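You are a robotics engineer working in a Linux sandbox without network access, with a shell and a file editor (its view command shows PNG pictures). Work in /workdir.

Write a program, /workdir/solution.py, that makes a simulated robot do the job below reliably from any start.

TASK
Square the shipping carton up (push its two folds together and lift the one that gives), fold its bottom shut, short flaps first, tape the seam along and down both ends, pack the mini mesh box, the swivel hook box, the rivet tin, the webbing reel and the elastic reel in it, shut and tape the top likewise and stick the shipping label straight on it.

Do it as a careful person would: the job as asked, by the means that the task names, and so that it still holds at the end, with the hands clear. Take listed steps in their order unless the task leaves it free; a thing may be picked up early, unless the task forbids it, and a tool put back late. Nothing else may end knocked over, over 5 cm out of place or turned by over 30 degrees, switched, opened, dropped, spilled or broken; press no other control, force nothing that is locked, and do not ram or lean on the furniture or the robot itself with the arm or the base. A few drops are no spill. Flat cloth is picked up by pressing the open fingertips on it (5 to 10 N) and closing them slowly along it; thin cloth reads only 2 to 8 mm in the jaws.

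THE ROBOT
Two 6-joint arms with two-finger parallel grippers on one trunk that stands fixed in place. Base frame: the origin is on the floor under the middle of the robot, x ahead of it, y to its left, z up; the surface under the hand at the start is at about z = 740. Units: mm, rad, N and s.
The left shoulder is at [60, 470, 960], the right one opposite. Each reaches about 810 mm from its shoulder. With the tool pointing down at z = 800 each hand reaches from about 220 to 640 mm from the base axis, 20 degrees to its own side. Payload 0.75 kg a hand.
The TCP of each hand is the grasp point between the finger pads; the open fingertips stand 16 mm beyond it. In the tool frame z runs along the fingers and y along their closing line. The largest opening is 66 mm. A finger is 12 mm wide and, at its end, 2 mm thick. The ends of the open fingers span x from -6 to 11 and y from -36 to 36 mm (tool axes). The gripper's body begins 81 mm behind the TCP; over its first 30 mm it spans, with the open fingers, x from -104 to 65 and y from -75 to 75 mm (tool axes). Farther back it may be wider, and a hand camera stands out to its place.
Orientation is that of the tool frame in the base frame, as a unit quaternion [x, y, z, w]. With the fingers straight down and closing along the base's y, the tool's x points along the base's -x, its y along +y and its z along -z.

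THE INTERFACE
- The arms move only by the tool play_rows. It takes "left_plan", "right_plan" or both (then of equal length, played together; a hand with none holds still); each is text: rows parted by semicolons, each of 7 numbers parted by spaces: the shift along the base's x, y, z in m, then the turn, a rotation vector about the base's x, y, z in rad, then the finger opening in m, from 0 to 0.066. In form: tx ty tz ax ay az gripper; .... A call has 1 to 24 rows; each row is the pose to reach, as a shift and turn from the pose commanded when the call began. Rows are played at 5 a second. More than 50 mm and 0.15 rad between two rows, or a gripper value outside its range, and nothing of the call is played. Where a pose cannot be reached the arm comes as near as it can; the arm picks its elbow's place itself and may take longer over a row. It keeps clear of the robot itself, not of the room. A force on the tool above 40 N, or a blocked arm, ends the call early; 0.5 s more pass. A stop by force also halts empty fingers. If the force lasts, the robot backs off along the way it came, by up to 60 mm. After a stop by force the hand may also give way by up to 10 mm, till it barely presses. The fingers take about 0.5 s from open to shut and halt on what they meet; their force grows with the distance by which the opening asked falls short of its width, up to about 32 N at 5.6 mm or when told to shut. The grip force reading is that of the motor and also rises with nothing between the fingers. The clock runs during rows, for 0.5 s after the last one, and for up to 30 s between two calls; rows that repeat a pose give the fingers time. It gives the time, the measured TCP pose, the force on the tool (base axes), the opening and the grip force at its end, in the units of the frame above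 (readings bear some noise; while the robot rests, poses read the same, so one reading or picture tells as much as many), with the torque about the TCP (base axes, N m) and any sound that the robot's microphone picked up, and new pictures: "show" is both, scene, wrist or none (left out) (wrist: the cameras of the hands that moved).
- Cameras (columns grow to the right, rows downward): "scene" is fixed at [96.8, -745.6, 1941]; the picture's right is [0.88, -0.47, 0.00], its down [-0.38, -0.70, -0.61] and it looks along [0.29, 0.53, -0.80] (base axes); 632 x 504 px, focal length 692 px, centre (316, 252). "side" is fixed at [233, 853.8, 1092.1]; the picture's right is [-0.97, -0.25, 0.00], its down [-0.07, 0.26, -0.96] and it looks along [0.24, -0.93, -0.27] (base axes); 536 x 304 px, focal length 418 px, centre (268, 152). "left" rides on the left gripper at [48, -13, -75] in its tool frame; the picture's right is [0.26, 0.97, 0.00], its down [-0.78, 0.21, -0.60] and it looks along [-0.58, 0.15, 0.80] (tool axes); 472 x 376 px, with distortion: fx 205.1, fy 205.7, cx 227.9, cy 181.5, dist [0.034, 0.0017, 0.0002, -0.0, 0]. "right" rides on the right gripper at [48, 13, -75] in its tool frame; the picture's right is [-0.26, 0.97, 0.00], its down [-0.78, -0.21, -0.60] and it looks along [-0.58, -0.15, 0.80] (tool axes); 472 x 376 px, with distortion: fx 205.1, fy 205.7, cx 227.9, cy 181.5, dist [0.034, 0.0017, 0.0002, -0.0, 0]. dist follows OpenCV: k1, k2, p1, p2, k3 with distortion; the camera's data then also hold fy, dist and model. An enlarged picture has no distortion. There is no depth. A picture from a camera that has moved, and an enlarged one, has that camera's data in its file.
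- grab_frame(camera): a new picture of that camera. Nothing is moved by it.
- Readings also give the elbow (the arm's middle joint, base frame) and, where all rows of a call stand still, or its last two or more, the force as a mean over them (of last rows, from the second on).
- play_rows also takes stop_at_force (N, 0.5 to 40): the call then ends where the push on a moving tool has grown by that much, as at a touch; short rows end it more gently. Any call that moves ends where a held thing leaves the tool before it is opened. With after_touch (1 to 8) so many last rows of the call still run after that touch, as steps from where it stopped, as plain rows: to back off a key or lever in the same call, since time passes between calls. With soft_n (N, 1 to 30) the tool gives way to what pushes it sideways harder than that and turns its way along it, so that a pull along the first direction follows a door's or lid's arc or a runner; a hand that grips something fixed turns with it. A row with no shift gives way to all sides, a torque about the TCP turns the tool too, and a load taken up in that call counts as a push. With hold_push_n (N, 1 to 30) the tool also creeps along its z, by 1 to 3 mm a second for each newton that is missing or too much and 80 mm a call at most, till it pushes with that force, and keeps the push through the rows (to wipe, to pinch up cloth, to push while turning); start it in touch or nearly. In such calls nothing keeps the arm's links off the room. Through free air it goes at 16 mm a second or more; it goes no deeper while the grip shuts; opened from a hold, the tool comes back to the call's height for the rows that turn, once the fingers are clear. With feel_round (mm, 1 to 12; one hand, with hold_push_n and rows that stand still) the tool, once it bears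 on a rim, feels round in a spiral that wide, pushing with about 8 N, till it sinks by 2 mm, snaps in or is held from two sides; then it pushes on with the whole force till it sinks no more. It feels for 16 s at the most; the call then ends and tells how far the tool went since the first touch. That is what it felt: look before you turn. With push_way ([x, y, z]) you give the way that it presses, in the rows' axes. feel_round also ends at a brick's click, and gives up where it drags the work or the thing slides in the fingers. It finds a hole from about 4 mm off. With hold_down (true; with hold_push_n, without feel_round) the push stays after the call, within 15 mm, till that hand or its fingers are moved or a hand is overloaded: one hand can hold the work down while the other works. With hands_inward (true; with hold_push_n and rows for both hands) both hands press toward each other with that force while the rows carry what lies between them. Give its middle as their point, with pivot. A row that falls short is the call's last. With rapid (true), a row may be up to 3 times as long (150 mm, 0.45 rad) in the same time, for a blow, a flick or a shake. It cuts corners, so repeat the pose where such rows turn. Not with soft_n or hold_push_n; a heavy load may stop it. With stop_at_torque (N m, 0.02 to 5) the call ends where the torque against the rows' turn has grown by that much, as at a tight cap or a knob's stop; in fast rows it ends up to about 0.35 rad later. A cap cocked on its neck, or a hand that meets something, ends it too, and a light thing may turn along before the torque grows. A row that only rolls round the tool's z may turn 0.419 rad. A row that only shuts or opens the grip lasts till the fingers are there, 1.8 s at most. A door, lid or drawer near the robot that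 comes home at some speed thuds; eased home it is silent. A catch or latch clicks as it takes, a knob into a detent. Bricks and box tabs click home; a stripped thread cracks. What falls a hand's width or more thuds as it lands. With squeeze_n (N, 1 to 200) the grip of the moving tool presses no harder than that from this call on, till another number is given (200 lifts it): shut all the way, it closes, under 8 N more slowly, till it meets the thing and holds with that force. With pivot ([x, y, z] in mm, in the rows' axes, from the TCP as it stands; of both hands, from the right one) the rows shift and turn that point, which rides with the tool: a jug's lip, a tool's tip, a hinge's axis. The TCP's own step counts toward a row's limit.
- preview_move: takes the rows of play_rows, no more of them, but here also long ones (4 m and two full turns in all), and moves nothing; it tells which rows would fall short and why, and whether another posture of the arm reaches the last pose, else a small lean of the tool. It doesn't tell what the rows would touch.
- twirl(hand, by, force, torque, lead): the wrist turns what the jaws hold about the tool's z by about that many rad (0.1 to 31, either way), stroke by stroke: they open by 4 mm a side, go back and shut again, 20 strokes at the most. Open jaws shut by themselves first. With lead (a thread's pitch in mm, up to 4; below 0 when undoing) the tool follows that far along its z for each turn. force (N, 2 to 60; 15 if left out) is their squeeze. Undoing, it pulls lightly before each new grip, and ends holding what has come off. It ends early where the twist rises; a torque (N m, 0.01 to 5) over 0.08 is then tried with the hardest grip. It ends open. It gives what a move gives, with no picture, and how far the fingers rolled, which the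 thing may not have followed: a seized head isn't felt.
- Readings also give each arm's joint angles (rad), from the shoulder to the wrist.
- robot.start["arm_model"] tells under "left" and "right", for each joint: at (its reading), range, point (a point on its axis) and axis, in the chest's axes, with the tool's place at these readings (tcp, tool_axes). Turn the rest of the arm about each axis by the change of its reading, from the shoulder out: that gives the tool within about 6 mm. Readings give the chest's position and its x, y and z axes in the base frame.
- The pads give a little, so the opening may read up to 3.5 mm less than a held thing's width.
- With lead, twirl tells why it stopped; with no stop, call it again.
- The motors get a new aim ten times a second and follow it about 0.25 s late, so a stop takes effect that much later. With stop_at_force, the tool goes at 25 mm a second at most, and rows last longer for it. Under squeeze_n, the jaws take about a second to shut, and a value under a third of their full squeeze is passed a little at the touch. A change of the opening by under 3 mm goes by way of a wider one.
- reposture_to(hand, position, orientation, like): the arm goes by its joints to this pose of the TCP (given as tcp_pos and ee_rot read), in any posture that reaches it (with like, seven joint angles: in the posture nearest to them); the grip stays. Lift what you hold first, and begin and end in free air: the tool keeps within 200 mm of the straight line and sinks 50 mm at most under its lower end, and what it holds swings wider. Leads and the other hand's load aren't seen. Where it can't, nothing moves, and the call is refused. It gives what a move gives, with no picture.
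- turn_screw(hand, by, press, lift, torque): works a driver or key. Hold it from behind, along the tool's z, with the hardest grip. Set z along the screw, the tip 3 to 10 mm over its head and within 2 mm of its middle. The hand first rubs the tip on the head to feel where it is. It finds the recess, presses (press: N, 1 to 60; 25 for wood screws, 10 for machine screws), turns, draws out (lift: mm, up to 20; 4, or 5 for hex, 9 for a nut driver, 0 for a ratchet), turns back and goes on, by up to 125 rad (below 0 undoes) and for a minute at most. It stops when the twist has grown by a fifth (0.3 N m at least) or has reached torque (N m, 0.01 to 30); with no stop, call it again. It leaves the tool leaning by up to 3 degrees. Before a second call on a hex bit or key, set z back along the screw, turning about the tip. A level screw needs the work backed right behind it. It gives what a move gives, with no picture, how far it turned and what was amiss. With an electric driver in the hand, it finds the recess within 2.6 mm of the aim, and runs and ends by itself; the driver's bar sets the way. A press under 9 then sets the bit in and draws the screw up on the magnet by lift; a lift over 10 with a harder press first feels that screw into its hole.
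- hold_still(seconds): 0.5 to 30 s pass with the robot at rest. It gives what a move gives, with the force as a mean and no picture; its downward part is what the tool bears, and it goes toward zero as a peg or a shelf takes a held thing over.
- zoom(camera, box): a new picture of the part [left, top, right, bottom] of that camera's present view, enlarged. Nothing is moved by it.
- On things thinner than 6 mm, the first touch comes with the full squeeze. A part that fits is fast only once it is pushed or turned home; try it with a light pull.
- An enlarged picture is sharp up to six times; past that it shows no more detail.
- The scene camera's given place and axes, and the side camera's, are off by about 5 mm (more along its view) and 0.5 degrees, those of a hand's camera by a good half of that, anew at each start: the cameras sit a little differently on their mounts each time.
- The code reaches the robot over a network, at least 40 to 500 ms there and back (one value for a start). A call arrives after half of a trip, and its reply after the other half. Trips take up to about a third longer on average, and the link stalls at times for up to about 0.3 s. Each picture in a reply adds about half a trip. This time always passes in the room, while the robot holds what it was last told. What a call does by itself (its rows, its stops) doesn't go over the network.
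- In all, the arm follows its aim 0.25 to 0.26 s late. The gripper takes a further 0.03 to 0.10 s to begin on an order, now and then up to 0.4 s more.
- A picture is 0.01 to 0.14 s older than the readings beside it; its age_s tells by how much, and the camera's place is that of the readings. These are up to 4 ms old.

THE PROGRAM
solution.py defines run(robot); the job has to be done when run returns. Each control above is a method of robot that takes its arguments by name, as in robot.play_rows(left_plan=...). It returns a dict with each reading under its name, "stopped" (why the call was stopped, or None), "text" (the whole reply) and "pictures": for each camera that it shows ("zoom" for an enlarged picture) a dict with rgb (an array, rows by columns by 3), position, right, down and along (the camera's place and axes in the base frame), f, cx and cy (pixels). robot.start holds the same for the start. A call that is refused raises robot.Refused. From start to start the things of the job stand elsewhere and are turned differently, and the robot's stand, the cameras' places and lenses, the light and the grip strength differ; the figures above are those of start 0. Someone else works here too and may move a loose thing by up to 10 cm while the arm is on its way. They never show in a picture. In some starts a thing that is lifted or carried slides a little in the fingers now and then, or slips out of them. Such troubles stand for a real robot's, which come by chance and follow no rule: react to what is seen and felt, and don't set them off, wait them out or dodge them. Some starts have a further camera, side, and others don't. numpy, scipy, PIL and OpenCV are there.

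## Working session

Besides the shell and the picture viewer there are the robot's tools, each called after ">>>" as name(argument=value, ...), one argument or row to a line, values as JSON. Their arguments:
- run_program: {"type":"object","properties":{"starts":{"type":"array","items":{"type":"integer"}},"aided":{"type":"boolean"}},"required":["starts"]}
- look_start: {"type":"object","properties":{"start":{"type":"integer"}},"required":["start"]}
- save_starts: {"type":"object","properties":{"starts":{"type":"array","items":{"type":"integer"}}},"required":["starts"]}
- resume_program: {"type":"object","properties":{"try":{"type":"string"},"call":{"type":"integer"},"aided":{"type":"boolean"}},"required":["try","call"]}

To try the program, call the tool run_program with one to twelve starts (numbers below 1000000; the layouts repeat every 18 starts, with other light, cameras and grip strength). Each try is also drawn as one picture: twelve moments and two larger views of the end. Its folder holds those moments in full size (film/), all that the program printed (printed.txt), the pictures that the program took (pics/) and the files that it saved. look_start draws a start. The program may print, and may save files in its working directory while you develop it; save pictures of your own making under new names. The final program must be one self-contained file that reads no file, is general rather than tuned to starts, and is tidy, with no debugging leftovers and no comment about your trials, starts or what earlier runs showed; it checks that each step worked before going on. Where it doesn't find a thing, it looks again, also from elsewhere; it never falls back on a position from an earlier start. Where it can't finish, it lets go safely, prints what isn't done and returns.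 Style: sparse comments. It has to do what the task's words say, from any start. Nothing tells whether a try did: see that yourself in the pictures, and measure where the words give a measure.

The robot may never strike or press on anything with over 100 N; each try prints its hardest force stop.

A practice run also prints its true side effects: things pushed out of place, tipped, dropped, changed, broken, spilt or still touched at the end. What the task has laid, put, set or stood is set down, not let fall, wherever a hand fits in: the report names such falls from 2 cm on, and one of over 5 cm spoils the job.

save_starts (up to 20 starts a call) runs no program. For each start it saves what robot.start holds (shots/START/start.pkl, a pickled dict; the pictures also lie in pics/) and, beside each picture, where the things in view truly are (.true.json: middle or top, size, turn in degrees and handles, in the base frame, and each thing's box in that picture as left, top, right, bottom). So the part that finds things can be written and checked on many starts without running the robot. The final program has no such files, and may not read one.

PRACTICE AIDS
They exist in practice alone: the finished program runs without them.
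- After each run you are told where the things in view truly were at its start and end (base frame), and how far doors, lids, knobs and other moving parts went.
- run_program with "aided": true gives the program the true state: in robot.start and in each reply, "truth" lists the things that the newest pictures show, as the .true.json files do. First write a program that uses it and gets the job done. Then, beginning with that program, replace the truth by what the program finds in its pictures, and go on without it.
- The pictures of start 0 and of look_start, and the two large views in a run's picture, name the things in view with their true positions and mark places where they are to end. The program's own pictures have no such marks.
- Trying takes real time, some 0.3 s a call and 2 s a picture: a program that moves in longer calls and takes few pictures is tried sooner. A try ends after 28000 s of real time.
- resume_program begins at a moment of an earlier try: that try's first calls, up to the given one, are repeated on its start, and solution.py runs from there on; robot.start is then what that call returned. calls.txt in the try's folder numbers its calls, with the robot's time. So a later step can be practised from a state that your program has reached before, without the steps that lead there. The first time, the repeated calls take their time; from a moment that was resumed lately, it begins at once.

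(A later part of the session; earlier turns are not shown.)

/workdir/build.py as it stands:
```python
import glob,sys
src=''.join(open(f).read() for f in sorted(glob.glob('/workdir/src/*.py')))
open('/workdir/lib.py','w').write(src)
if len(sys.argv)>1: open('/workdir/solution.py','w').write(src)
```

```bash
cd /workdir && cat src/g_tape.py src/h_pack.py && cat dj.py lg.sh rs.sh
```

```text
    # ------------------------------------------------------------ taping

    def seal(self):
        K = self.shut_long()
        self.fetch_gun(K)
        self.stroke()
        self.move(left=[up(self.tcp('left'), 20), shift(beside(K, 75), 70 * K[:3, 1])], fl=0)
        self.lay_gun(K)
        K, flaps = self.see_carton()
        for h, s in SIDE.items():
            self.look(h, apply(K, [-122 * s, 0, -20]), -35 + 50 * (1 - s), 35, 250, 0)

    def fetch_gun(self, K):
        """Takes the lying gun by its handle, lets it swivel in a light grip, and stands it up on its roller."""
        def path(G, side):
            return ([shift(up(G @ handle(0), 120), 90 * G[:3, 0])] + [tipped(G, a, 0) @ handle(a) for a in range(0, 41, 10)]
                    + [T @ handle(40) for T in airway(G, K, side)])

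        def paths(G):
            options = [(G @ HANDLE @ pose(R=Rz(rad(a))) @ inv(HANDLE), side) for a in (0, -3, 3, -6, 6, -9, 9) for side in (1, -1)]
            self.gun_rest = max(options, key=lambda option: min(comfort('right', path(*option)), .04))
            return dict(right=path(*self.gun_rest))

        for _ in range(3):
            way = self.approach('gun', paths)['right']
            self.move(right=up(way[1], 45), gr=60)
            self.settle(right=up(way[1], 45))
            self.move(right=way[1], step=15)
            self.settle(right=way[1])
            self.move(gr=0, hold=6, squeeze_n=7, press=SIDE)
            if 14 < self.width('right') < 30:
                break
            self.move(gr=60, hold=3, squeeze_n=200)
            self.move(right=up(way[1], 100))
        else:
            raise Failed('the tape gun cannot be gripped')
        del self.obstacles['gun']
        self.carry('right', 2.5, (0, 0, 10))
        self.move(right=way[2:6], step=15, turn=.08)
        self.move(gr=0, hold=3, squeeze_n=200)
        self.move(right=way[6:8], step=15, turn=.08)
        self.hold_gun(handle(36, -212))
        self.move(right=way[8:], step=20, turn=.1)

    def hold_gun(self, H):
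        self.gun = H
        self.carry('right', 3.7, apply(inv(H), [-115, 48, 0]), inv(H)[:3, 3])

    def see_gun(self):
        """Takes the gun's seat in the hand anew, as the left camera shows it beside the seam."""
        view = self.view('left')
        self.expect('held gun', self.tcp('right') @ inv(self.gun) @ HANDLE, [0] * 6)
        if not self.find('held gun', [view], 0, spread=[8, 2, 4, 3, 5, 2], least=.6):
            return False
        self.attempt(['carton', 'held gun'], [view], .4)
        self.hold_gun(HANDLE @ inv(self.place('held gun')) @ self.tcp('right'))
        return True

    def roll(self, *stops, push=None, step=8, **options):
        """Takes the roller through these stops (along the seam, height, slant), pushing with a force in the carton's axes."""
        K = self.place('carton')
        force = np.zeros(3) if push is None else K[:3, :3] @ push
        if push is not None:
            options.update(hold_push_n=float(norm(force)), push_way=unit(force).tolist())
        self.go('right', [gun_at(K, *stop) @ self.gun for stop in stops], force=force, step=step, turn=.06, **options)

    def stroke(self):
        """Rolls the tape up the far end, along the seam and down the near end, and cuts it there."""
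        for stop in ((210, 5, 0), (190, 15, 0), (240, 20, 5)):
            self.roll(stop, step=20, hold=1)
            if self.see_gun():
                break
        self.roll((170, -30, -10), step=20)
        self.roll((150, -42, -12), (138, -42, -12))
        self.roll((136, -42, -12), push=-4 * X, hold=5)
        self.roll((136, -8, -12), push=-4 * X, step=3)
        self.roll((139, 42, -8))
        self.roll((108, 32, 0), (108, 20, 0))
        self.roll((108, 17, 0), push=-5 * Z, hold=5)
        self.see_gun()
        self.roll((75, 17, 0), (50, 17, 0), push=-5 * Z)
        self.see_gun()
        K = self.place('carton')
        self.move(left=up(self.tcp('left'), 25), fl=0, step=15)
        self.move(left=[shift(up(self.tcp('left'), 10), 55 * K[:3, 1]), beside(K, 35)])
        self.move(left=beside(K, 8), step=10)
        self.move(fl=-10 * Z, hold=6, hold_push_n=8, push_way=[0, 0, -1], hold_down=True)
        self.roll((0, 17, 5), (-55, 17, 15), push=-5 * Z)
        self.roll((-108, 17, 25), push=-5 * Z)
        self.roll((-108, 24, 25), (-140, 19, 34), (-142, -15, 48))
        self.roll((-136, -15, 48), push=4 * X, hold=5)
        self.roll((-136, -48, 48), push=4 * X)
        self.roll((-136, -52, 38), (-139, -52, 28), push=4 * X)
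        self.roll((-160, -50, 28), (-175, -10, 18), (-165, 45, 8), step=15)

    def lay_gun(self, K):
        (G, side), H = self.gun_rest, self.gun
        angle = deg(np.arctan2(H[0, 2], -H[2, 2]))
        way = [gun_at(K, u, z, 8) for u, z in ((-140, 55), (60, 55), (230, 40))]
        way += [up(T, 15) for T in airway(G, K, side)[-2::-1]] + [tipped(G, angle, 0, 12)]
        self.move(right=[T @ H for T in way], step=30)
        self.settle(right=way[-1] @ H)
        self.carry('right', 2.5, (0, 0, 10))
        self.move(right=tipped(G, angle, 0, -2) @ H, step=6, press=SIDE)
        self.move(gr=0, hold=3, squeeze_n=7, press=SIDE)
        self.move(right=[tipped(G, a, 0) @ pose(H[:3, 3], handle(a)[:3, :3]) for a in np.linspace(angle, 0, 5)], step=12, turn=.08,
                  press=SIDE)
        self.carry('right')
        self.move(gr=60, hold=3, squeeze_n=200)
        self.move(right=up(self.goal['right'], 90))
        self.expect('gun', G, LOOSE)
        self.mind('gun')
        self.seek('gun', 'right')

    # ------------------------------------------------------------ packing

    def pack(self):
        T = self.place('kit')
        del self.obstacles['kit']
        self.expect('tray', T, LOOSE)
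        self.mind('tray')
        for name, p in KIT.items():
            self.expect(name, T @ pose([*p, 4]), LOOSE)
            self.mind(name)
        self.park('right')
        for name in PACKING:
            self.pick(name)
            self.put(name)
        self.see_carton()

    def pick(self, name):
        width, height, depth, tilt = PACKING[name][:4]
        others = [box for n, box in self.obstacles.items() if n in KIT and n != name]
        fingers = np.vstack([(FINGER + 33 * Y) * [1, s, 1] for s in (1, -1)])

        def paths(T):
            p = apply(T, [0, 0, height - depth])
            home = np.arctan2(*(shoulder('left') - p)[1::-1])
            turns = heading(T) + np.linspace(0, 2 * np.pi, 2 if 'box' in name else 16, endpoint=False)
            G = max([within_reach(p, turn, tilt) for turn in turns if np.cos(turn - home) > -.01],
                    key=lambda G: min([8] + [clearance(apply(G, fingers), box) for box in others]) + G[:2, 0] @ unit(shoulder('left') - p)[:2])
            return dict(left=[within_reach(p + 110 * Z, heading(G), tilt), G, within_reach(p + 190 * Z, heading(G), tilt)])

        def bias(places, expected=self.place(name)[:2, 3]):
            taken = sum(norm(places - T[:2, 3], axis=1) < 35 for T, half in others)
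            return .1 * (norm(places - expected, axis=1) < 15) - taken

        for _ in range(4):
            _, G, high = self.approach(name, paths, turn=90 * ('box' in name), bias=bias,
                                       spread=[30, 30, 1.5, 0, 0, 10 * ('box' in name)])['left']
            self.move(left=back(G, 45))
            self.settle(left=back(G, 45))
            self.move(left=G, step=15)
            self.settle(left=G)
            self.move(gl=0, hold=4, squeeze_n=20, press=SIDE)
            if abs(self.width('left') - width + 1) < 4:
                del self.obstacles[name]
                self.carry('left', shape=apply(inv(G), self.shape(name).edges[:, 0] - height * Z))
                self.move(left=[back(G, 50), high])
                return
            self.move(gl=66, hold=3)
            self.move(left=back(G, 70))
        raise Failed('the %s cannot be gripped' % name)

    def put(self, name):
        K, (width, height, depth, tilt, u, v, floor) = self.place('carton'), PACKING[name]

        def at(u, v, z):
            return within_reach(apply(K, [u, v, z - K[2, 3]]), heading(K) + np.pi / 2, tilt)

        low = floor + height - depth
        self.swing('left', at(-5, v, 970), [at(u, v, low)])
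        self.move(left=[at(-5, v, 935), at(u / 2, v, 860), at(u, v, low + 14)], step=18)
        self.settle(left=at(u, v, low + 14))
        self.move(fl=-2 * Z, hold=7, hold_push_n=2, push_way=[0, 0, -1])
        self.move(gl=min(66, width + 12), fl=0, hold=3, squeeze_n=200)
        self.carry('left')
        self.move(left=back(self.goal['left'], depth + 14), step=12)
        if u:
            self.move(left=at(-.6 * u, v, floor + height + 14), gl=0, hold=2)
            self.move(left=[at(-.6 * u, v, floor + 10), at(.77 * u, v, floor + 10)], step=10)
            self.move(gl=66, hold=3)
            self.move(left=at(.4 * u, v, floor + 50), step=15)
        self.move(left=[at(0, v, 860), at(-5, v, 960)])
        self.move(gl=66, hold=1)
        self.view('left')

    def return_tray(self):
        if apart(self.place('tray'), self.home['kit'])[0] < 15:
            return
        rim = oblong(220, 270, 6).mean(1)
        goal = next(T for T in (shift(self.home['kit'], y * Y) for y in range(0, 200, 5))
                    if clearance(apply(T, rim), self.obstacles['carton']) > 4)
        for _ in range(3):
            self.slide('tray', goal)
            if np.all(np.array(apart(self.place('tray'), goal)) < [15, .2]):
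                return
        raise Failed('the tray is not back in its place')

    # ------------------------------------------------------------ labelling

    def label(self):
        K = self.place('carton')
        S = K @ pose([-10, -42, 4], Rz(np.pi))

        def laying(angle, skew, z=0):
            return pinch(S @ pose([106 * (1 - np.cos(rad(angle))), 0, 106 * np.sin(rad(angle)) + z]), 8, skew)

        def pressing(x, z):
            return S @ touch([x, 0, z], Z, lean(30, 180), -Y)

        skew = self.take_label(lambda skew: [laying(49, skew, 40), laying(49, skew), laying(4, skew)])
        self.swing('right', laying(49, skew, 40), [laying(49, skew), laying(4, skew)])
        self.look('left', apply(S, [0, 0, 70]), -50, 50, 260, 0)
        self.settle(right=laying(49, skew, 15))
        self.move(right=[laying(angle, skew) for angle in (49, 35, 20, 10, 4)], step=8)
        self.swing('left', pressing(20, 70), [pressing(20, 0)])
        self.move(left=pressing(20, 10), gl=44)
        self.move(fl=-6 * Z, hold=8, hold_push_n=5, push_way=[0, 0, -1], hold_down=True)
        self.move(right=laying(4, skew, 4), gr=10, hold=3)
        free = shift(laying(4, skew, 6), -30 * S[:3, 0])
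        self.move(right=free, step=6)
        self.carry('right')
        self.move(right=[shift(free, 45 * Z - 60 * K[:3, 1]), shift(free, [-95, -200, 95])])
        for x in (-45, -15, 48):
            self.move(left=up(self.tcp('left'), 18), fl=0)
            self.move(left=[pressing(x, 22), pressing(x, 7)])
            self.move(fl=-6 * Z, hold=6, hold_push_n=5, push_way=[0, 0, -1])
        self.move(left=up(self.tcp('left'), 90), fl=0)
        self.obstacles['feeder'] = self.obstacles['label']
        self.expect('label', S, LOOSE)
        self.seek('label', 'right', span=40)

    def take_label(self, later):
        """Pinches the label's free end; gives the angle at which the hand holds it."""
        def path(L, skew):
            T = up(pinch(L, 16, skew), -3)
            return [up(back(T, 60), 80), back(T, 40), T] + [shift(T, x * L[:3, 0] + z * Z) for x, z in ((-5, 20), (10, 55), (20, 130))]

        def worth(skew):
            way = path(self.place('label'), skew)
            room = min(clearance(apply(T, PALM), self.obstacles['gun']) for T in way)
            return min(comfort('right', way), comfort('right', later(skew)), .2) + min(room - 6, 0) / 50 - abs(skew) / 1000

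        self.seek('label', 'right', [(10, 50, 260, 0), *LOOKS])
        skew = max(range(-45, 46, 5), key=worth)
        way = path(self.place('label'), skew)
        self.swing('right', way[0], way[1:])
        self.move(right=way[1], gr=30)
        self.settle(right=way[1])
        self.move(right=way[2], step=10)
        self.settle(right=way[2])
        self.move(gr=0, hold=5, press=SIDE)
        self.move(right=way[3:], step=8)
        self.carry('right', shape=apply(inv(pinch(np.eye(4), 16, skew)) @ pose(-41 * X, Ry(rad(49))),
                                        lattice([0, -38, 0], [100, 38, 0])))
        return skew
"""dev harness round Job: logs against truth, saves views, marks each step"""
import sys,time,copy
from dev import *
def trace(*a): print(*a,file=open('trace.txt','a'))
def caller():
    f=[x for x in traceback.extract_stack() if x.filename.endswith('lib.py') and x.name not in('go','move','clasp','settle','feel','swing','look','play','view','run','roll')]
    return '%s:%d'%(f[-1].name,f[-1].lineno) if f else '?'
def true_of(s,name):
    T=s.T
    try:
        if name in('kit','tray'):
            if 'picking tray' in T: t=T['picking tray'];return flat(*t['centre'][:2],rad(t['yaw'])),[]
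            t=T['mini mesh box'];return flat(*t['centre'][:2],rad(t['yaw']))@pose([0,-90,0]),[]
        if name=='gun': g=T['blue tape gun'];return pose([*g['centre'][:2],769],Rz(rad(g['yaw'])))@pose([141.5,-50.5,0]),[]
        if name=='held gun': return gun_truth(T['blue tape gun'],(s.tcp('right')@inv(handle(38)))[:3,:3])@HANDLE,[]
        if name=='label': t=T[name];return pose(t['centre'],Rz(rad(t['yaw']+90))),[]
        if name in KIT: t=T[name];return flat(*t['centre'][:2],rad(t['yaw']),744),[]
        c=T['carton'];C=flat(*c['centre'][:2],rad(c['yaw']))
        if name=='flat carton': return C,[]
        a=s.wall
        if name=='tube': return C,[rad(a)]
        if name=='carton':
            yaw=wrap(rad(c['yaw']+35),np.pi)-rad(35);upright=c['centre'][2]<830;sh=rad(90-a)*(-1 if upright else 1)
            K=flat(*c['centre'][:2],yaw,841 if upright else 924)@pose([85*np.sin(sh),2+85*np.cos(sh),0])
            fl=[T.get(n+(' top flap' if upright else ' bottom flap'),{}).get('now',np.nan) for n in (('right','front','left','back') if upright else ('left','front','right','back'))]
            return K,[sh,*rad(fl),np.pi/2*upright]
    except KeyError: pass
    return None,[]
class DevJob(Mixin,Job):
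    CHEAT=();SNAP=();GUNTRUTH=False
    def __init__(s,robot):
        s.wall=0;s.at=0;s.kept=[];s.cpu=time.process_time();s.t0=time.time();s.robot=robot;s.last=robot.start;robot.start['clock']>1 or super().__init__(robot);s.devinit();s.t0=time.time();s.cpu=time.process_time();s.kept=[]
    def up(s,r):
        super().up(r)
        for n,t in s.now.items():
            if n in('left wall','right wall'): s.wall=t['now']
            if n=='back wall': s.wall=180-t['now']
    def view(s,camera,picture=None):
        if picture is None:
            r=s.robot.grab_frame(camera=camera);s.up(r);picture=r['pictures'][camera]
        v=super().view(camera,picture);v.picture=picture;v.last={k:x for k,x in s.last.items() if k not in('pictures','truth')};return v
    def keep(s,name,views,**k):
        s.kept.append(dict(name=name,views=[(v.camera,v.picture,v.last) for v in views],belief=copy.deepcopy(s.belief),base=dict(s.base),mount=s.mount,true=true_of(s,name),T=dict(s.T),at=caller(),**k))
    def report(s,name,ok,views,what='find'):
        T,e=true_of(s,name);P=s.place(name);v=s.belief[name][6:];o='%s %s %s %s '%(caller(),what,name,'+'.join(v.camera for v in views))+('%.2f'%s.share if ok else 'FAIL %.2f'%s.share);bad=not ok
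        if T is not None:
            d=P[:3,3]-T[:3,3];a=deg(wrap(heading(P)-heading(T),np.pi if 'box' in name or name=='tray' else 2*np.pi))*(not name.endswith(('tin','reel')))
            o+=' at%s err%s %.1f'%(T[:2,3].round(),d.round(1),a);bad|=norm(d)>(7 if s.at else 18) or abs(a)>4
            if name=='held gun':
                K=true_of(s,'carton')[0];G=T@inv(HANDLE);Gb=P@inv(HANDLE);H=HANDLE@inv(P)@s.tcp('right');o=o[:o.index(' at[')]+' roller%s err%s rot%s H%s a%.0f'%(apply(inv(K),G[:3,3]).round(),((Gb-G)[:3,3]@K[:3,:3]).round(),deg(rotvec(inv(G)@Gb)).round(),H[:3,3].round(),deg(np.arctan2(H[0,2],-H[2,2])));bad=not ok or norm((Gb-G)[:3,3])>7
            if len(v): o+=' v%s true%s'%(deg(v).round(),deg(np.array(e)).round());bad|=np.nanmax(np.abs(deg(v-e)))>12
            if bad and name in s.CHEAT:
                s.expect(name,T,[0]*(6+len(v)),np.where(np.isnan(e),v,e));name=='held gun' or s.mind(name);o+=' CHEAT';ok=True
        log(('!! ' if bad else '   ')+o);return ok
    def fit(s,*a,**k):
        r=super().fit(*a,**k);s.share=np.median(list(r.values()));return r
    def find(s,name,views,*a,**k):
        s.keep(name,views,args=a,kw={n:x for n,x in k.items() if n!='bias'});return s.report(name,super().find(name,views,*a,**k),views)
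    def locate(s,name,views,*a,**k):
        s.keep(name,views,args=a,kw=k,locate=1);r=super().locate(name,views,*a,**k);s.report(name,r,views,'locate');return r
    def roll(s,*a,**k):
        super().roll(*a,**k)
        if not s.GUNTRUTH: return
        vs=[s.view(c) for c in ('scene','left','right')];s.keep('roll',vs,H=s.gun,stop=a[-1],push=k.get('push'))
        T=true_of(s,'held gun')[0];H=HANDLE@inv(T)@s.tcp('right');K=true_of(s,'carton')[0];G=inv(K)@T@inv(HANDLE)
        log('   %s roll'%caller(),a[-1],'true',G[:3,3].round(),'slant %.0f'%deg(np.arctan2(G[0,0],-G[2,0])),'H',H[:3,3].round(),'a%.0f g%.1f'%(deg(np.arctan2(H[0,2],-H[2,2])),s.width('right')))
    def move(s,*a,**k):
        ok=super().move(*a,**k);c=caller();o='%.1f %s '%(s.last['clock'],c)
        if any(x.name in('swing','look') for x in traceback.extract_stack()): return ok
        want={h:(k[h][-1] if isinstance(k.get(h),list) else k.get(h)) for h in SIDE}
        for h in SIDE:
            if want[h] is not None or k.get('g'+h[0]) is not None or k.get('f'+h[0]) is not None:
                T=s.tcp(h);W=s.goal[h] if want[h] is None else want[h];o+='%s p%s e%s r%.0f F%s g%.0f | '%(h[0],apply(T,TIP).round(),(T-W)[:3,3].round(),deg(apart(T,W)[1]),np.round(s.last[h+'_wrist_force']),s.width(h))
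        if c.split(':')[0] in s.SNAP:
            s.up(s.robot.grab_frame(camera='scene'));o+=s.state()
        trace(o.replace('.]',']').replace('. ',' '));return ok
    def play(s,rows,grips,**k):
        c0=dict(s.cmd);ok=super().play(rows,grips,**k)
        with open('plays.pkl','ab') as f: pickle.dump(dict(at=caller(),ok=ok,k=k,hands=list(grips),c0=c0,cmd=dict(s.cmd),last={a:b for a,b in s.last.items() if a not in('pictures','truth')}),f)
        return ok
    def state(s):
        o=''
        for n,t in sorted(s.now.items()):
            if 'flap' in n:
                if abs(t['now'])>1.5 and abs(t['now']-90)>.6: o+=''.join(w[0] for w in n.split()).upper()+'=%.0f '%t['now']
            elif n=='carton': o+='C%s y%.0f t%.0f W=%.0f '%(np.array(t['centre']).astype(int),t['yaw'],t['tilt'],s.wall)
            elif 'tape' in n and 'gun' not in n: o+='<%s> '%n
        return o
    def mark(s,tag):
        pickle.dump(s.kept,open('views_%s.pkl'%tag,'wb'));s.kept=[]
        s.wait(.5);s.qq={h:s.q(h) for h in SIDE}
        pickle.dump({k:v for k,v in s.__dict__.items() if k not in('robot','last')},open(f'mark_{tag}.pkl','wb'))
        log('MARK',tag,'t',s.last['clock'],'real %.0f cpu %.0f'%(time.time()-s.t0,time.process_time()-s.cpu),s.state())
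def runner(upto=99,cls=DevJob,**options):
    def run(robot):
        for k,v in options.items(): setattr(cls,k,v)
        s=cls(robot);steps=s.steps()
        try:
            while s.at<min(upto,len(steps)):
                steps[s.at][1]();s.at+=1;s.mark(s.at)
        except Exception:
            log(' / '.join(l.strip().replace('File "/workdir/','') for l in traceback.format_exc().split('\n')[3:] if 'File' in l or l[:1]!=' ')[-700:]);pickle.dump(s.kept,open('views_x.pkl','wb'))
    return run
#!/bin/bash
# lg.sh run [grep-pattern] [file]
cd /workdir; for d in runs/$1*; do echo "== $d"; grep -E "${2:-.}" $d/${3:-log}.txt | sed -E 's/\. / /g; s/\.\]/]/g; s/\[ +/[/g; s/ +/ /g' | cut -c1-${W:-400} | tail -${N:-80}; done
#!/bin/bash
# rs.sh rundir tag : copies the mark and prints the call number
cd /workdir; d=runs/$1; cp $d/mark_$2.pkl resume.pkl; t=$(grep "MARK $2 " $d/log.txt | awk '{print $4}'); grep " $t s hold_still" $d/calls.txt
```

```bash
cd /workdir && cat dry.py; N=30 W=260 ./lg.sh 087 "." trace
```

```text
"""dry run of the job on an ideal robot with things at their true places: python3 dry.py starts..."""
import sys,os,pickle
os.environ['NOBUILD']='1';os.system('python3 /workdir/build.py')
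import mock,lay
from lib import *
import lib,traceback
GUN={0:(421,-444,-5),9:(434,-308,16),12:(410,-294,0),3:(455,-468,28),5:(356,-420,-26)}
OFF=eval(os.environ.get('OFF','[]'))
if os.environ.get('BENCH'): x,y,a=eval(os.environ['BENCH']);lib.BOTTOM_UP[:]=flat(x,y,rad(a),924)
class Dry(Job):
    def sight_fingers(s,*a): pass
    def view(s,c,p=None): return None
    def locate(s,*a,**k): return True
    def width(s,h): return s.fake.get(h,super().width(h))
    fake={}
    def find(s,name,views,*a,**k):
        if name in s.first: s.expect(name,s.first.pop(name),LOOSE)
        s.mind(name);return True
    def fetch_gun(s,K): s.fake['right']=21;super().fetch_gun(K);s.fake.clear()
    def pick(s,n): s.fake['left']=PACKING[n][0];super().pick(n);s.fake.clear()
    def see_gun(s): return True
    def centre_carton(s):
        T=s.place('carton');s.n=getattr(s,'n',0)+1
        if OFF: s.expect('carton',T@flat(*np.multiply(OFF[s.n%len(OFF)],[1,1,rad(1)]),0),LOOSE+[8]*6,s.belief['carton'][6:])
        return super().centre_carton()
    def take_label(s,l): k=super().take_label(l);print('  skew',k);return k
    def feel(s,poses,depth=7): super().feel(poses,depth);return {h:0 for h in poses}
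ST={}
def warn(s,w):
    f=[x for x in traceback.extract_stack() if x.filename.endswith('lib.py') and x.name not in('go','move','clasp','settle','feel','play','roll')][-1]
    for h in SIDE:
        if w.get(h[0]+'st',0)>572 and f.name!='follow': ST[h[0],f.name,f.lineno]=max(ST.get((h[0],f.name,f.lineno),0),round(w[h[0]+'st']))
    w={k:v for k,v in w.items() if k[1:]!='st'}
    w={k:round(v) for k,v in w.items() if v<(-40 if 'low' in k else 14 if 'ease' not in k else 6)}
    if w:
        f=[x for x in traceback.extract_stack() if x.filename.endswith('lib.py') and x.name not in('go','move','clasp','settle','feel','play')]
        print('  !',*['%s:%d'%(x.name,x.lineno) for x in f[-2:]],w,*[s.q[h].round(2).tolist() for h in SIDE if h[0]+'ease' in w])
mock.Mock.warn=warn;mock.TRUTH=[]
def dry(S,cls=Dry,only=None):
    T=lay.things(S);st=pickle.load(open(f'/workdir/shots/{S}/start.pkl','rb'));r=mock.Mock(st);b=cls(r);F=lambda t,z=TABLE:flat(*t['centre'][:2],rad(t['yaw']),z)
    g=GUN.get(S,list(GUN.values())[S%5])
    b.first={'kit':F(T['mini mesh box'])@pose([0,-90,0]),'flat carton':F(T['carton']),'label':F(T['label'],815)@pose(R=Rz(np.pi/2)),'gun':flat(*g[:2],rad(g[2]),769)@pose([141.5,-50.5,0])}
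    for what,step in b.steps():
        try: step()
        except Failed as e: print(S,what,'FAILED',e,[x.lineno for x in traceback.extract_tb(e.__traceback__)]);break
    print('  stretch',ST);ST.clear()
    print(S,'t',round(r.t),'calls',r._n,'tray',(b.place('tray')-b.home['kit'])[:2,3].round() if 'tray' in b.base else '')
if __name__=='__main__':
    for S in sys.argv[1:]: dry(int(S))
== runs/087_start9
237.3 stand:1263 l p[393 140 847] e[-1 2 -1] r0 F[-3 2 4] g66 | r p[386 -155 850] e[-2 -2 -1] r0 F[-4 -2 2] g0 | C[391 -14 742] y-91 t0 W=93 
238.9 stand:1264 l p[395 139 845] e[-0 1 -3] r1 F[-2 1 -2] g66 | r p[387 -152 850] e[-1 0 -1] r0 F[-4 -2 2] g0 | C[391 -14 742] y-91 t0 W=93 
240.3 stand:1264 l p[395 138 847] e[0 -0 -1] r0 F[-2 0 -5] g66 | C[391 -14 742] y-91 t0 W=93 
242.0 stand:1265 l p[393 119 849] e[-2 -1 1] r1 F[-3 3 4] g66 | r p[390 -135 848] e[1 1 0] r0 F[-4 -2 2] g0 | C[391 -14 742] y-91 t0 W=93 
245.0 stand:1266 l p[401 117 849] e[5 1 1] r1 F[0 6 3] g66 | r p[395 -131 848] e[5 0 0] r1 F[-1 -7 2] g0 | C[396 -8 742] y-92 t0 W=90 
253.4 stand:1267 l p[260 52 887] e[-4 -9 -3] r1 F[-7 9 1] g66 | r p[484 -69 882] e[2 -5 -8] r2 F[-1 -8 0] g0 | C[316 -101 881] y-28 t89 W=88 
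255.4 stand:1268 l p[264 56 875] e[-1 -5 3] r1 F[-5 1 2] g66 | r p[471 -53 873] e[-10 11 1] r1 F[6 -1 3] g0 | C[309 -48 876] y-11 t90 W=47 
257.5 stand:1269 l p[259 75 873] e[8 6 -3] r2 F[1 -5 -4] g66 | r p[491 -70 874] e[-4 3 -2] r1 F[-8 -3 2] g0 | C[320 -56 876] y-12 t90 W=62 
259.6 stand:1270 l p[209 90 958] e[-1 -1 3] r0 F[0 -1 -4] g66 | r p[517 -117 956] e[3 -1 1] r0 F[2 1 -3] g0 | C[320 -56 876] y-12 t90 W=62 
```

```bash
cd /workdir && cat rv.py | head -50; cat t.py; for s in 0 7; do grep -E "roll|held gun" runs/086_start$s/log.txt | sed -E 's/\. / /g; s/\.\]/]/g; s/\[ +/[/g; s/ +/ /g' | cut -c1-150 | head -42; done
```

```text
"""replay of saved finds: ks=kept('084_start13','x'); b,views=again(ks[i])"""
from vt import *
import copy
def kept(run,*tags): return [k for t in tags or [f.split('views_')[1][:-4] for f in sorted(glob.glob(f'/workdir/runs/{run}/views_*.pkl'),key=os.path.getmtime)] for k in pickle.load(open(f'/workdir/runs/{run}/views_{t}.pkl','rb'))]
def again(k,cls=None):
    b=object.__new__(cls or Job);b.belief=copy.deepcopy(k['belief']);b.base=dict(k['base']);b.mount=k['mount'];b.obstacles={};vs=[]
    for c,p,l in k['views']: b.last=l;vs.append(b.view(c,p))
    return b,vs
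def at_truth(b,k):
    T,e=k['true'];b.expect(k['name'],T,[0]*(6+len(e)),np.nan_to_num(e))
from rv import *
from PIL import Image
import re
rows=[]
for S in (0,7):
  calls=open(f'runs/086_start{S}/calls.txt').read().split('\n');log_=open(f'runs/086_start{S}/log.txt').read()
  for tag in ('7','13'):
    k=[k for k in kept(f'086_start{S}',tag) if k['name']=='roll' and k['stop'][1]==42][0]
    t=re.search(f'MARK {tag} t (\S+)',log_)[1];n=int([c for c in calls if f' {t} s hold_still' in c][0].split()[0])
    P=[f for f in sorted(glob.glob(f'runs/086_start{S}/pics/*.png')) if int(os.path.basename(f).split('_')[0])<n][-4:]
    rows.append(np.hstack([k['views'][1][1]['rgb'][::-1,::-1][:,100:400]]+[np.array(Image.open(f))[:,40:432] for f in P]))
Image.fromarray(np.vstack(rows)).save('v/a.png')
 stroke:1550 roll (210, 5, 0) true [214 5 12] slant 1 H [-206 36 2] a39 g21.7
!! see_gun:1533 find held gun left 0.72 roller[214 5 12] err[-4 -2 -15] rot[1 -1 -2] H[-223 34 2] a39 CHEAT
 stroke:1553 roll (170, -30, -10) true [171 0 -32] slant -10 H [-207 36 1] a40 g21.7
 stroke:1554 roll (138, -42, -12) true [142 -3 -45] slant -12 H [-207 36 0] a39 g21.8
 stroke:1555 roll (136, -42, -12) true [136 2 -44] slant -9 H [-207 38 -0] a41 g22.0
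 stroke:1556 roll (136, -8, -12) true [135 5 -34] slant -6 H [-206 38 0] a41 g22.9
 stroke:1557 roll (139, 42, -8) true [137 10 61] slant -7 H [-209 37 0] a40 g21.5
 stroke:1558 roll (108, 20, 0) true [113 8 17] slant 1 H [-209 38 0] a41 g21.9
 stroke:1559 roll (108, 17, 0) true [113 9 16] slant 1 H [-210 37 0] a41 g21.9
 see_gun:1533 find held gun left 0.89 roller[112 7 17] err[0 -3 -3] rot[-2 -1 -0] H[-213 36 1] a41
 stroke:1561 roll (50, 17, 0) true [63 1 16] slant 1 H [-209 37 -0] a41 g21.9
 see_gun:1533 find held gun left 0.93 roller[63 1 16] err[2 -2 0] rot[-0 -1 0] H[-209 36 0] a41
 stroke:1568 roll (-55, 17, 15) true [-47 3 16] slant 16 H [-210 37 -0] a41 g21.9
 stroke:1569 roll (-108, 17, 25) true [-95 -1 16] slant 28 H [-209 39 -1] a41 g21.9
 stroke:1570 roll (-142, -15, 48) true [-161 -6 -35] slant 44 H [-210 38 -1] a41 g21.5
 stroke:1571 roll (-136, -15, 48) true [-135 -5 -29] slant 43 H [-211 37 -1] a40 g22.3
 stroke:1572 roll (-136, -48, 48) true [-134 -5 -57] slant 44 H [-210 39 -1] a40 g22.5
 stroke:1573 roll (-139, -52, 28) true [-155 -5 -56] slant 23 H [-212 36 -0] a39 g22.5
 stroke:1574 roll (-165, 45, 8) true [-192 1 35] slant 2 H [-212 38 -0] a41 g21.8
 stroke:1550 roll (210, 5, 0) true [210 12 13] slant -1 H [-204 34 -1] a41 g21.8
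!! see_gun:1533 find held gun left 0.79 roller[210 12 13] err[-0 -1 -17] rot[-0 -1 -0] H[-221 34 -1] a40 CHEAT
 stroke:1553 roll (170, -30, -10) true [165 1 -28] slant -10 H [-204 35 -1] a41 g21.8
 stroke:1554 roll (138, -42, -12) true [134 3 -43] slant -13 H [-203 35 -2] a42 g21.8
 stroke:1555 roll (136, -42, -12) true [136 1 -45] slant -9 H [-204 36 -2] a42 g21.8
 stroke:1556 roll (136, -8, -12) true [136 5 -19] slant -4 H [-203 36 -1] a43 g22.4
 stroke:1557 roll (139, 42, -8) true [134 19 44] slant -7 H [-205 36 -2] a44 g21.6
 stroke:1558 roll (108, 20, 0) true [113 9 16] slant 2 H [-206 36 -2] a43 g21.8
 stroke:1559 roll (108, 17, 0) true [113 5 16] slant 2 H [-205 36 -3] a43 g21.8
 see_gun:1533 find held gun left 0.91 roller[113 5 16] err[-4 -1 -2] rot[1 -1 -2] H[-208 34 -2] a42
 stroke:1561 roll (50, 17, 0) true [56 -0 15] slant 2 H [-207 36 -3] a43 g21.8
 see_gun:1533 find held gun left 0.93 roller[56 -0 15] err[-1 -3 0] rot[-1 -1 -1] H[-207 34 -1] a42
 stroke:1568 roll (-55, 17, 15) true [-45 4 16] slant 18 H [-205 36 -3] a42 g21.8
 stroke:1569 roll (-108, 17, 25) true [-97 -2 16] slant 29 H [-205 37 -3] a42 g21.8
 stroke:1570 roll (-142, -15, 48) true [-160 -7 -36] slant 45 H [-206 37 -3] a43 g21.7
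 stroke:1571 roll (-136, -15, 48) true [-135 -1 -24] slant 45 H [-207 37 -3] a43 g22.2
 stroke:1572 roll (-136, -48, 48) true [-136 3 -49] slant 45 H [-207 36 -3] a43 g22.2
 stroke:1573 roll (-139, -52, 28) true [-151 -4 -56] slant 25 H [-208 35 -3] a42 g22.3
 stroke:1574 roll (-165, 45, 8) true [-186 5 37] slant 3 H [-208 37 -4] a44 g21.7
 stroke:1550 roll (210, 5, 0) true [212 9 13] slant -1 H [-204 34 -2] a41 g22.1
!! see_gun:1533 find held gun left 0.69 roller[215 9 13] err[-5 -1 -18] rot[0 -1 -1] H[-222 34 -1] a40 CHEAT
 stroke:1553 roll (170, -30, -10) true [166 1 -31] slant -11 H [-207 34 -3] a40 g22.1
 stroke:1554 roll (138, -42, -12) true [136 1 -46] slant -12 H [-205 34 -3] a40 g22.1
 stroke:1555 roll (136, -42, -12) true [135 3 -46] slant -10 H [-205 34 -4] a42 g22.1
 stroke:1556 roll (136, -8, -12) true [134 -2 -38] slant -5 H [-206 35 -3] a41 g22.9
 stroke:1557 roll (139, 42, -8) true [135 13 63] slant -6 H [-207 34 -3] a41 g21.6
 stroke:1558 roll (108, 20, 0) true [113 11 17] slant 2 H [-208 33 -3] a42 g21.9
 stroke:1559 roll (108, 17, 0) true [112 5 17] slant 1 H [-207 34 -3] a42 g21.9
 see_gun:1533 find held gun left 0.90 roller[112 5 17] err[-3 1 -4] rot[0 -0 -1] H[-211 34 -2] a42
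 stroke:1561 roll (50, 17, 0) true [61 -1 16] slant 2 H [-208 34 -3] a43 g21.9
 see_gun:1533 find held gun left 0.93 roller[61 -1 16] err[-2 -1 -3] rot[-2 -0 -1] H[-211 34 -1] a42
 stroke:1568 roll (-55, 17, 15) true [-51 3 16] slant 17 H [-208 34 -3] a43 g21.9
 stroke:1569 roll (-108, 17, 25) true [-93 -2 17] slant 29 H [-207 34 -4] a42 g21.9
 stroke:1570 roll (-142, -15, 48) true [-155 -3 -24] slant 46 H [-207 34 -2] a43 g21.9
 stroke:1571 roll (-136, -15, 48) true [-136 -1 -18] slant 46 H [-207 34 -2] a42 g22.3
 stroke:1572 roll (-136, -48, 48) true [-137 -2 -52] slant 45 H [-208 33 -2] a42 g22.4
 stroke:1573 roll (-139, -52, 28) true [-146 -2 -47] slant 25 H [-207 32 -3] a41 g22.1
 stroke:1574 roll (-165, 45, 8) true [-181 3 42] slant 4 H [-208 33 -3] a42 g22.0
 stroke:1550 roll (210, 5, 0) true [213 0 13] slant -0 H [-207 34 -5] a39 g21.4
 see_gun:1533 find held gun left 0.95 roller[213 0 13] err[1 3 0] rot[1 -0 0] H[-207 34 -2] a39
 stroke:1553 roll (170, -30, -10) true [169 -1 -33] slant -10 H [-207 33 -4] a39 g21.4
 stroke:1554 roll (138, -42, -12) true [136 -5 -46] slant -13 H [-209 34 -6] a39 g21.4
 stroke:1555 roll (136, -42, -12) true [136 1 -46] slant -9 H [-207 34 -4] a40 g21.9
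 stroke:1556 roll (136, -8, -12) true [136 -2 -19] slant -5 H [-208 34 -5] a40 g22.8
 stroke:1557 roll (139, 42, -8) true [133 13 41] slant -8 H [-209 33 -5] a41 g21.9
 stroke:1558 roll (108, 20, 0) true [113 5 18] slant 2 H [-209 34 -5] a41 g21.9
 stroke:1559 roll (108, 17, 0) true [113 1 15] slant 1 H [-209 34 -5] a39 g21.9
 see_gun:1533 find held gun left 0.91 roller[113 1 15] err[-1 2 -4] rot[0 0 -0] H[-213 33 -4] a40
 stroke:1561 roll (50, 17, 0) true [58 -4 16] slant 1 H [-209 33 -5] a39 g21.9
 see_gun:1533 find held gun left 0.93 roller[58 -4 16] err[3 3 -1] rot[2 0 1] H[-210 33 -4] a39
 stroke:1568 roll (-55, 17, 15) true [-48 3 15] slant 16 H [-209 34 -4] a39 g21.9
 stroke:1569 roll (-108, 17, 25) true [-103 -2 15] slant 27 H [-208 34 -4] a39 g21.9
 stroke:1570 roll (-142, -15, 48) true [-159 -8 -33] slant 45 H [-208 33 -3] a39 g21.8
 stroke:1571 roll (-136, -15, 48) true [-137 -1 -23] slant 44 H [-208 33 -4] a40 g22.1
 stroke:1572 roll (-136, -48, 48) true [-136 1 -48] slant 44 H [-208 32 -4] a40 g22.2
 stroke:1573 roll (-139, -52, 28) true [-151 -1 -54] slant 24 H [-208 32 -4] a39 g22.2
 stroke:1574 roll (-165, 45, 8) true [-185 9 40] slant 4 H [-209 34 -4] a42 g22.0
```

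```bash
cd /workdir && sed -i "s|P=\[f for f in sorted(glob.glob(f'runs/086_start{S}/pics/\*.png')) if |P=[f for f in sorted(glob.glob(f'runs/086_start{S}/pics/*.png')) if f.endswith(('left.png','right.png')) and |" t.py && sed -i 's/\[-4:\]/[-2:]/' t.py && python3 t.py && ls runs/086_start0/pics | wc -l
```

```text
808/workdir/t.py:9: SyntaxWarning: invalid escape sequence '\S'
  t=re.search(f'MARK {tag} t (\S+)',log_)[1];n=int([c for c in calls if f' {t} s hold_still' in c][0].split()[0])
```

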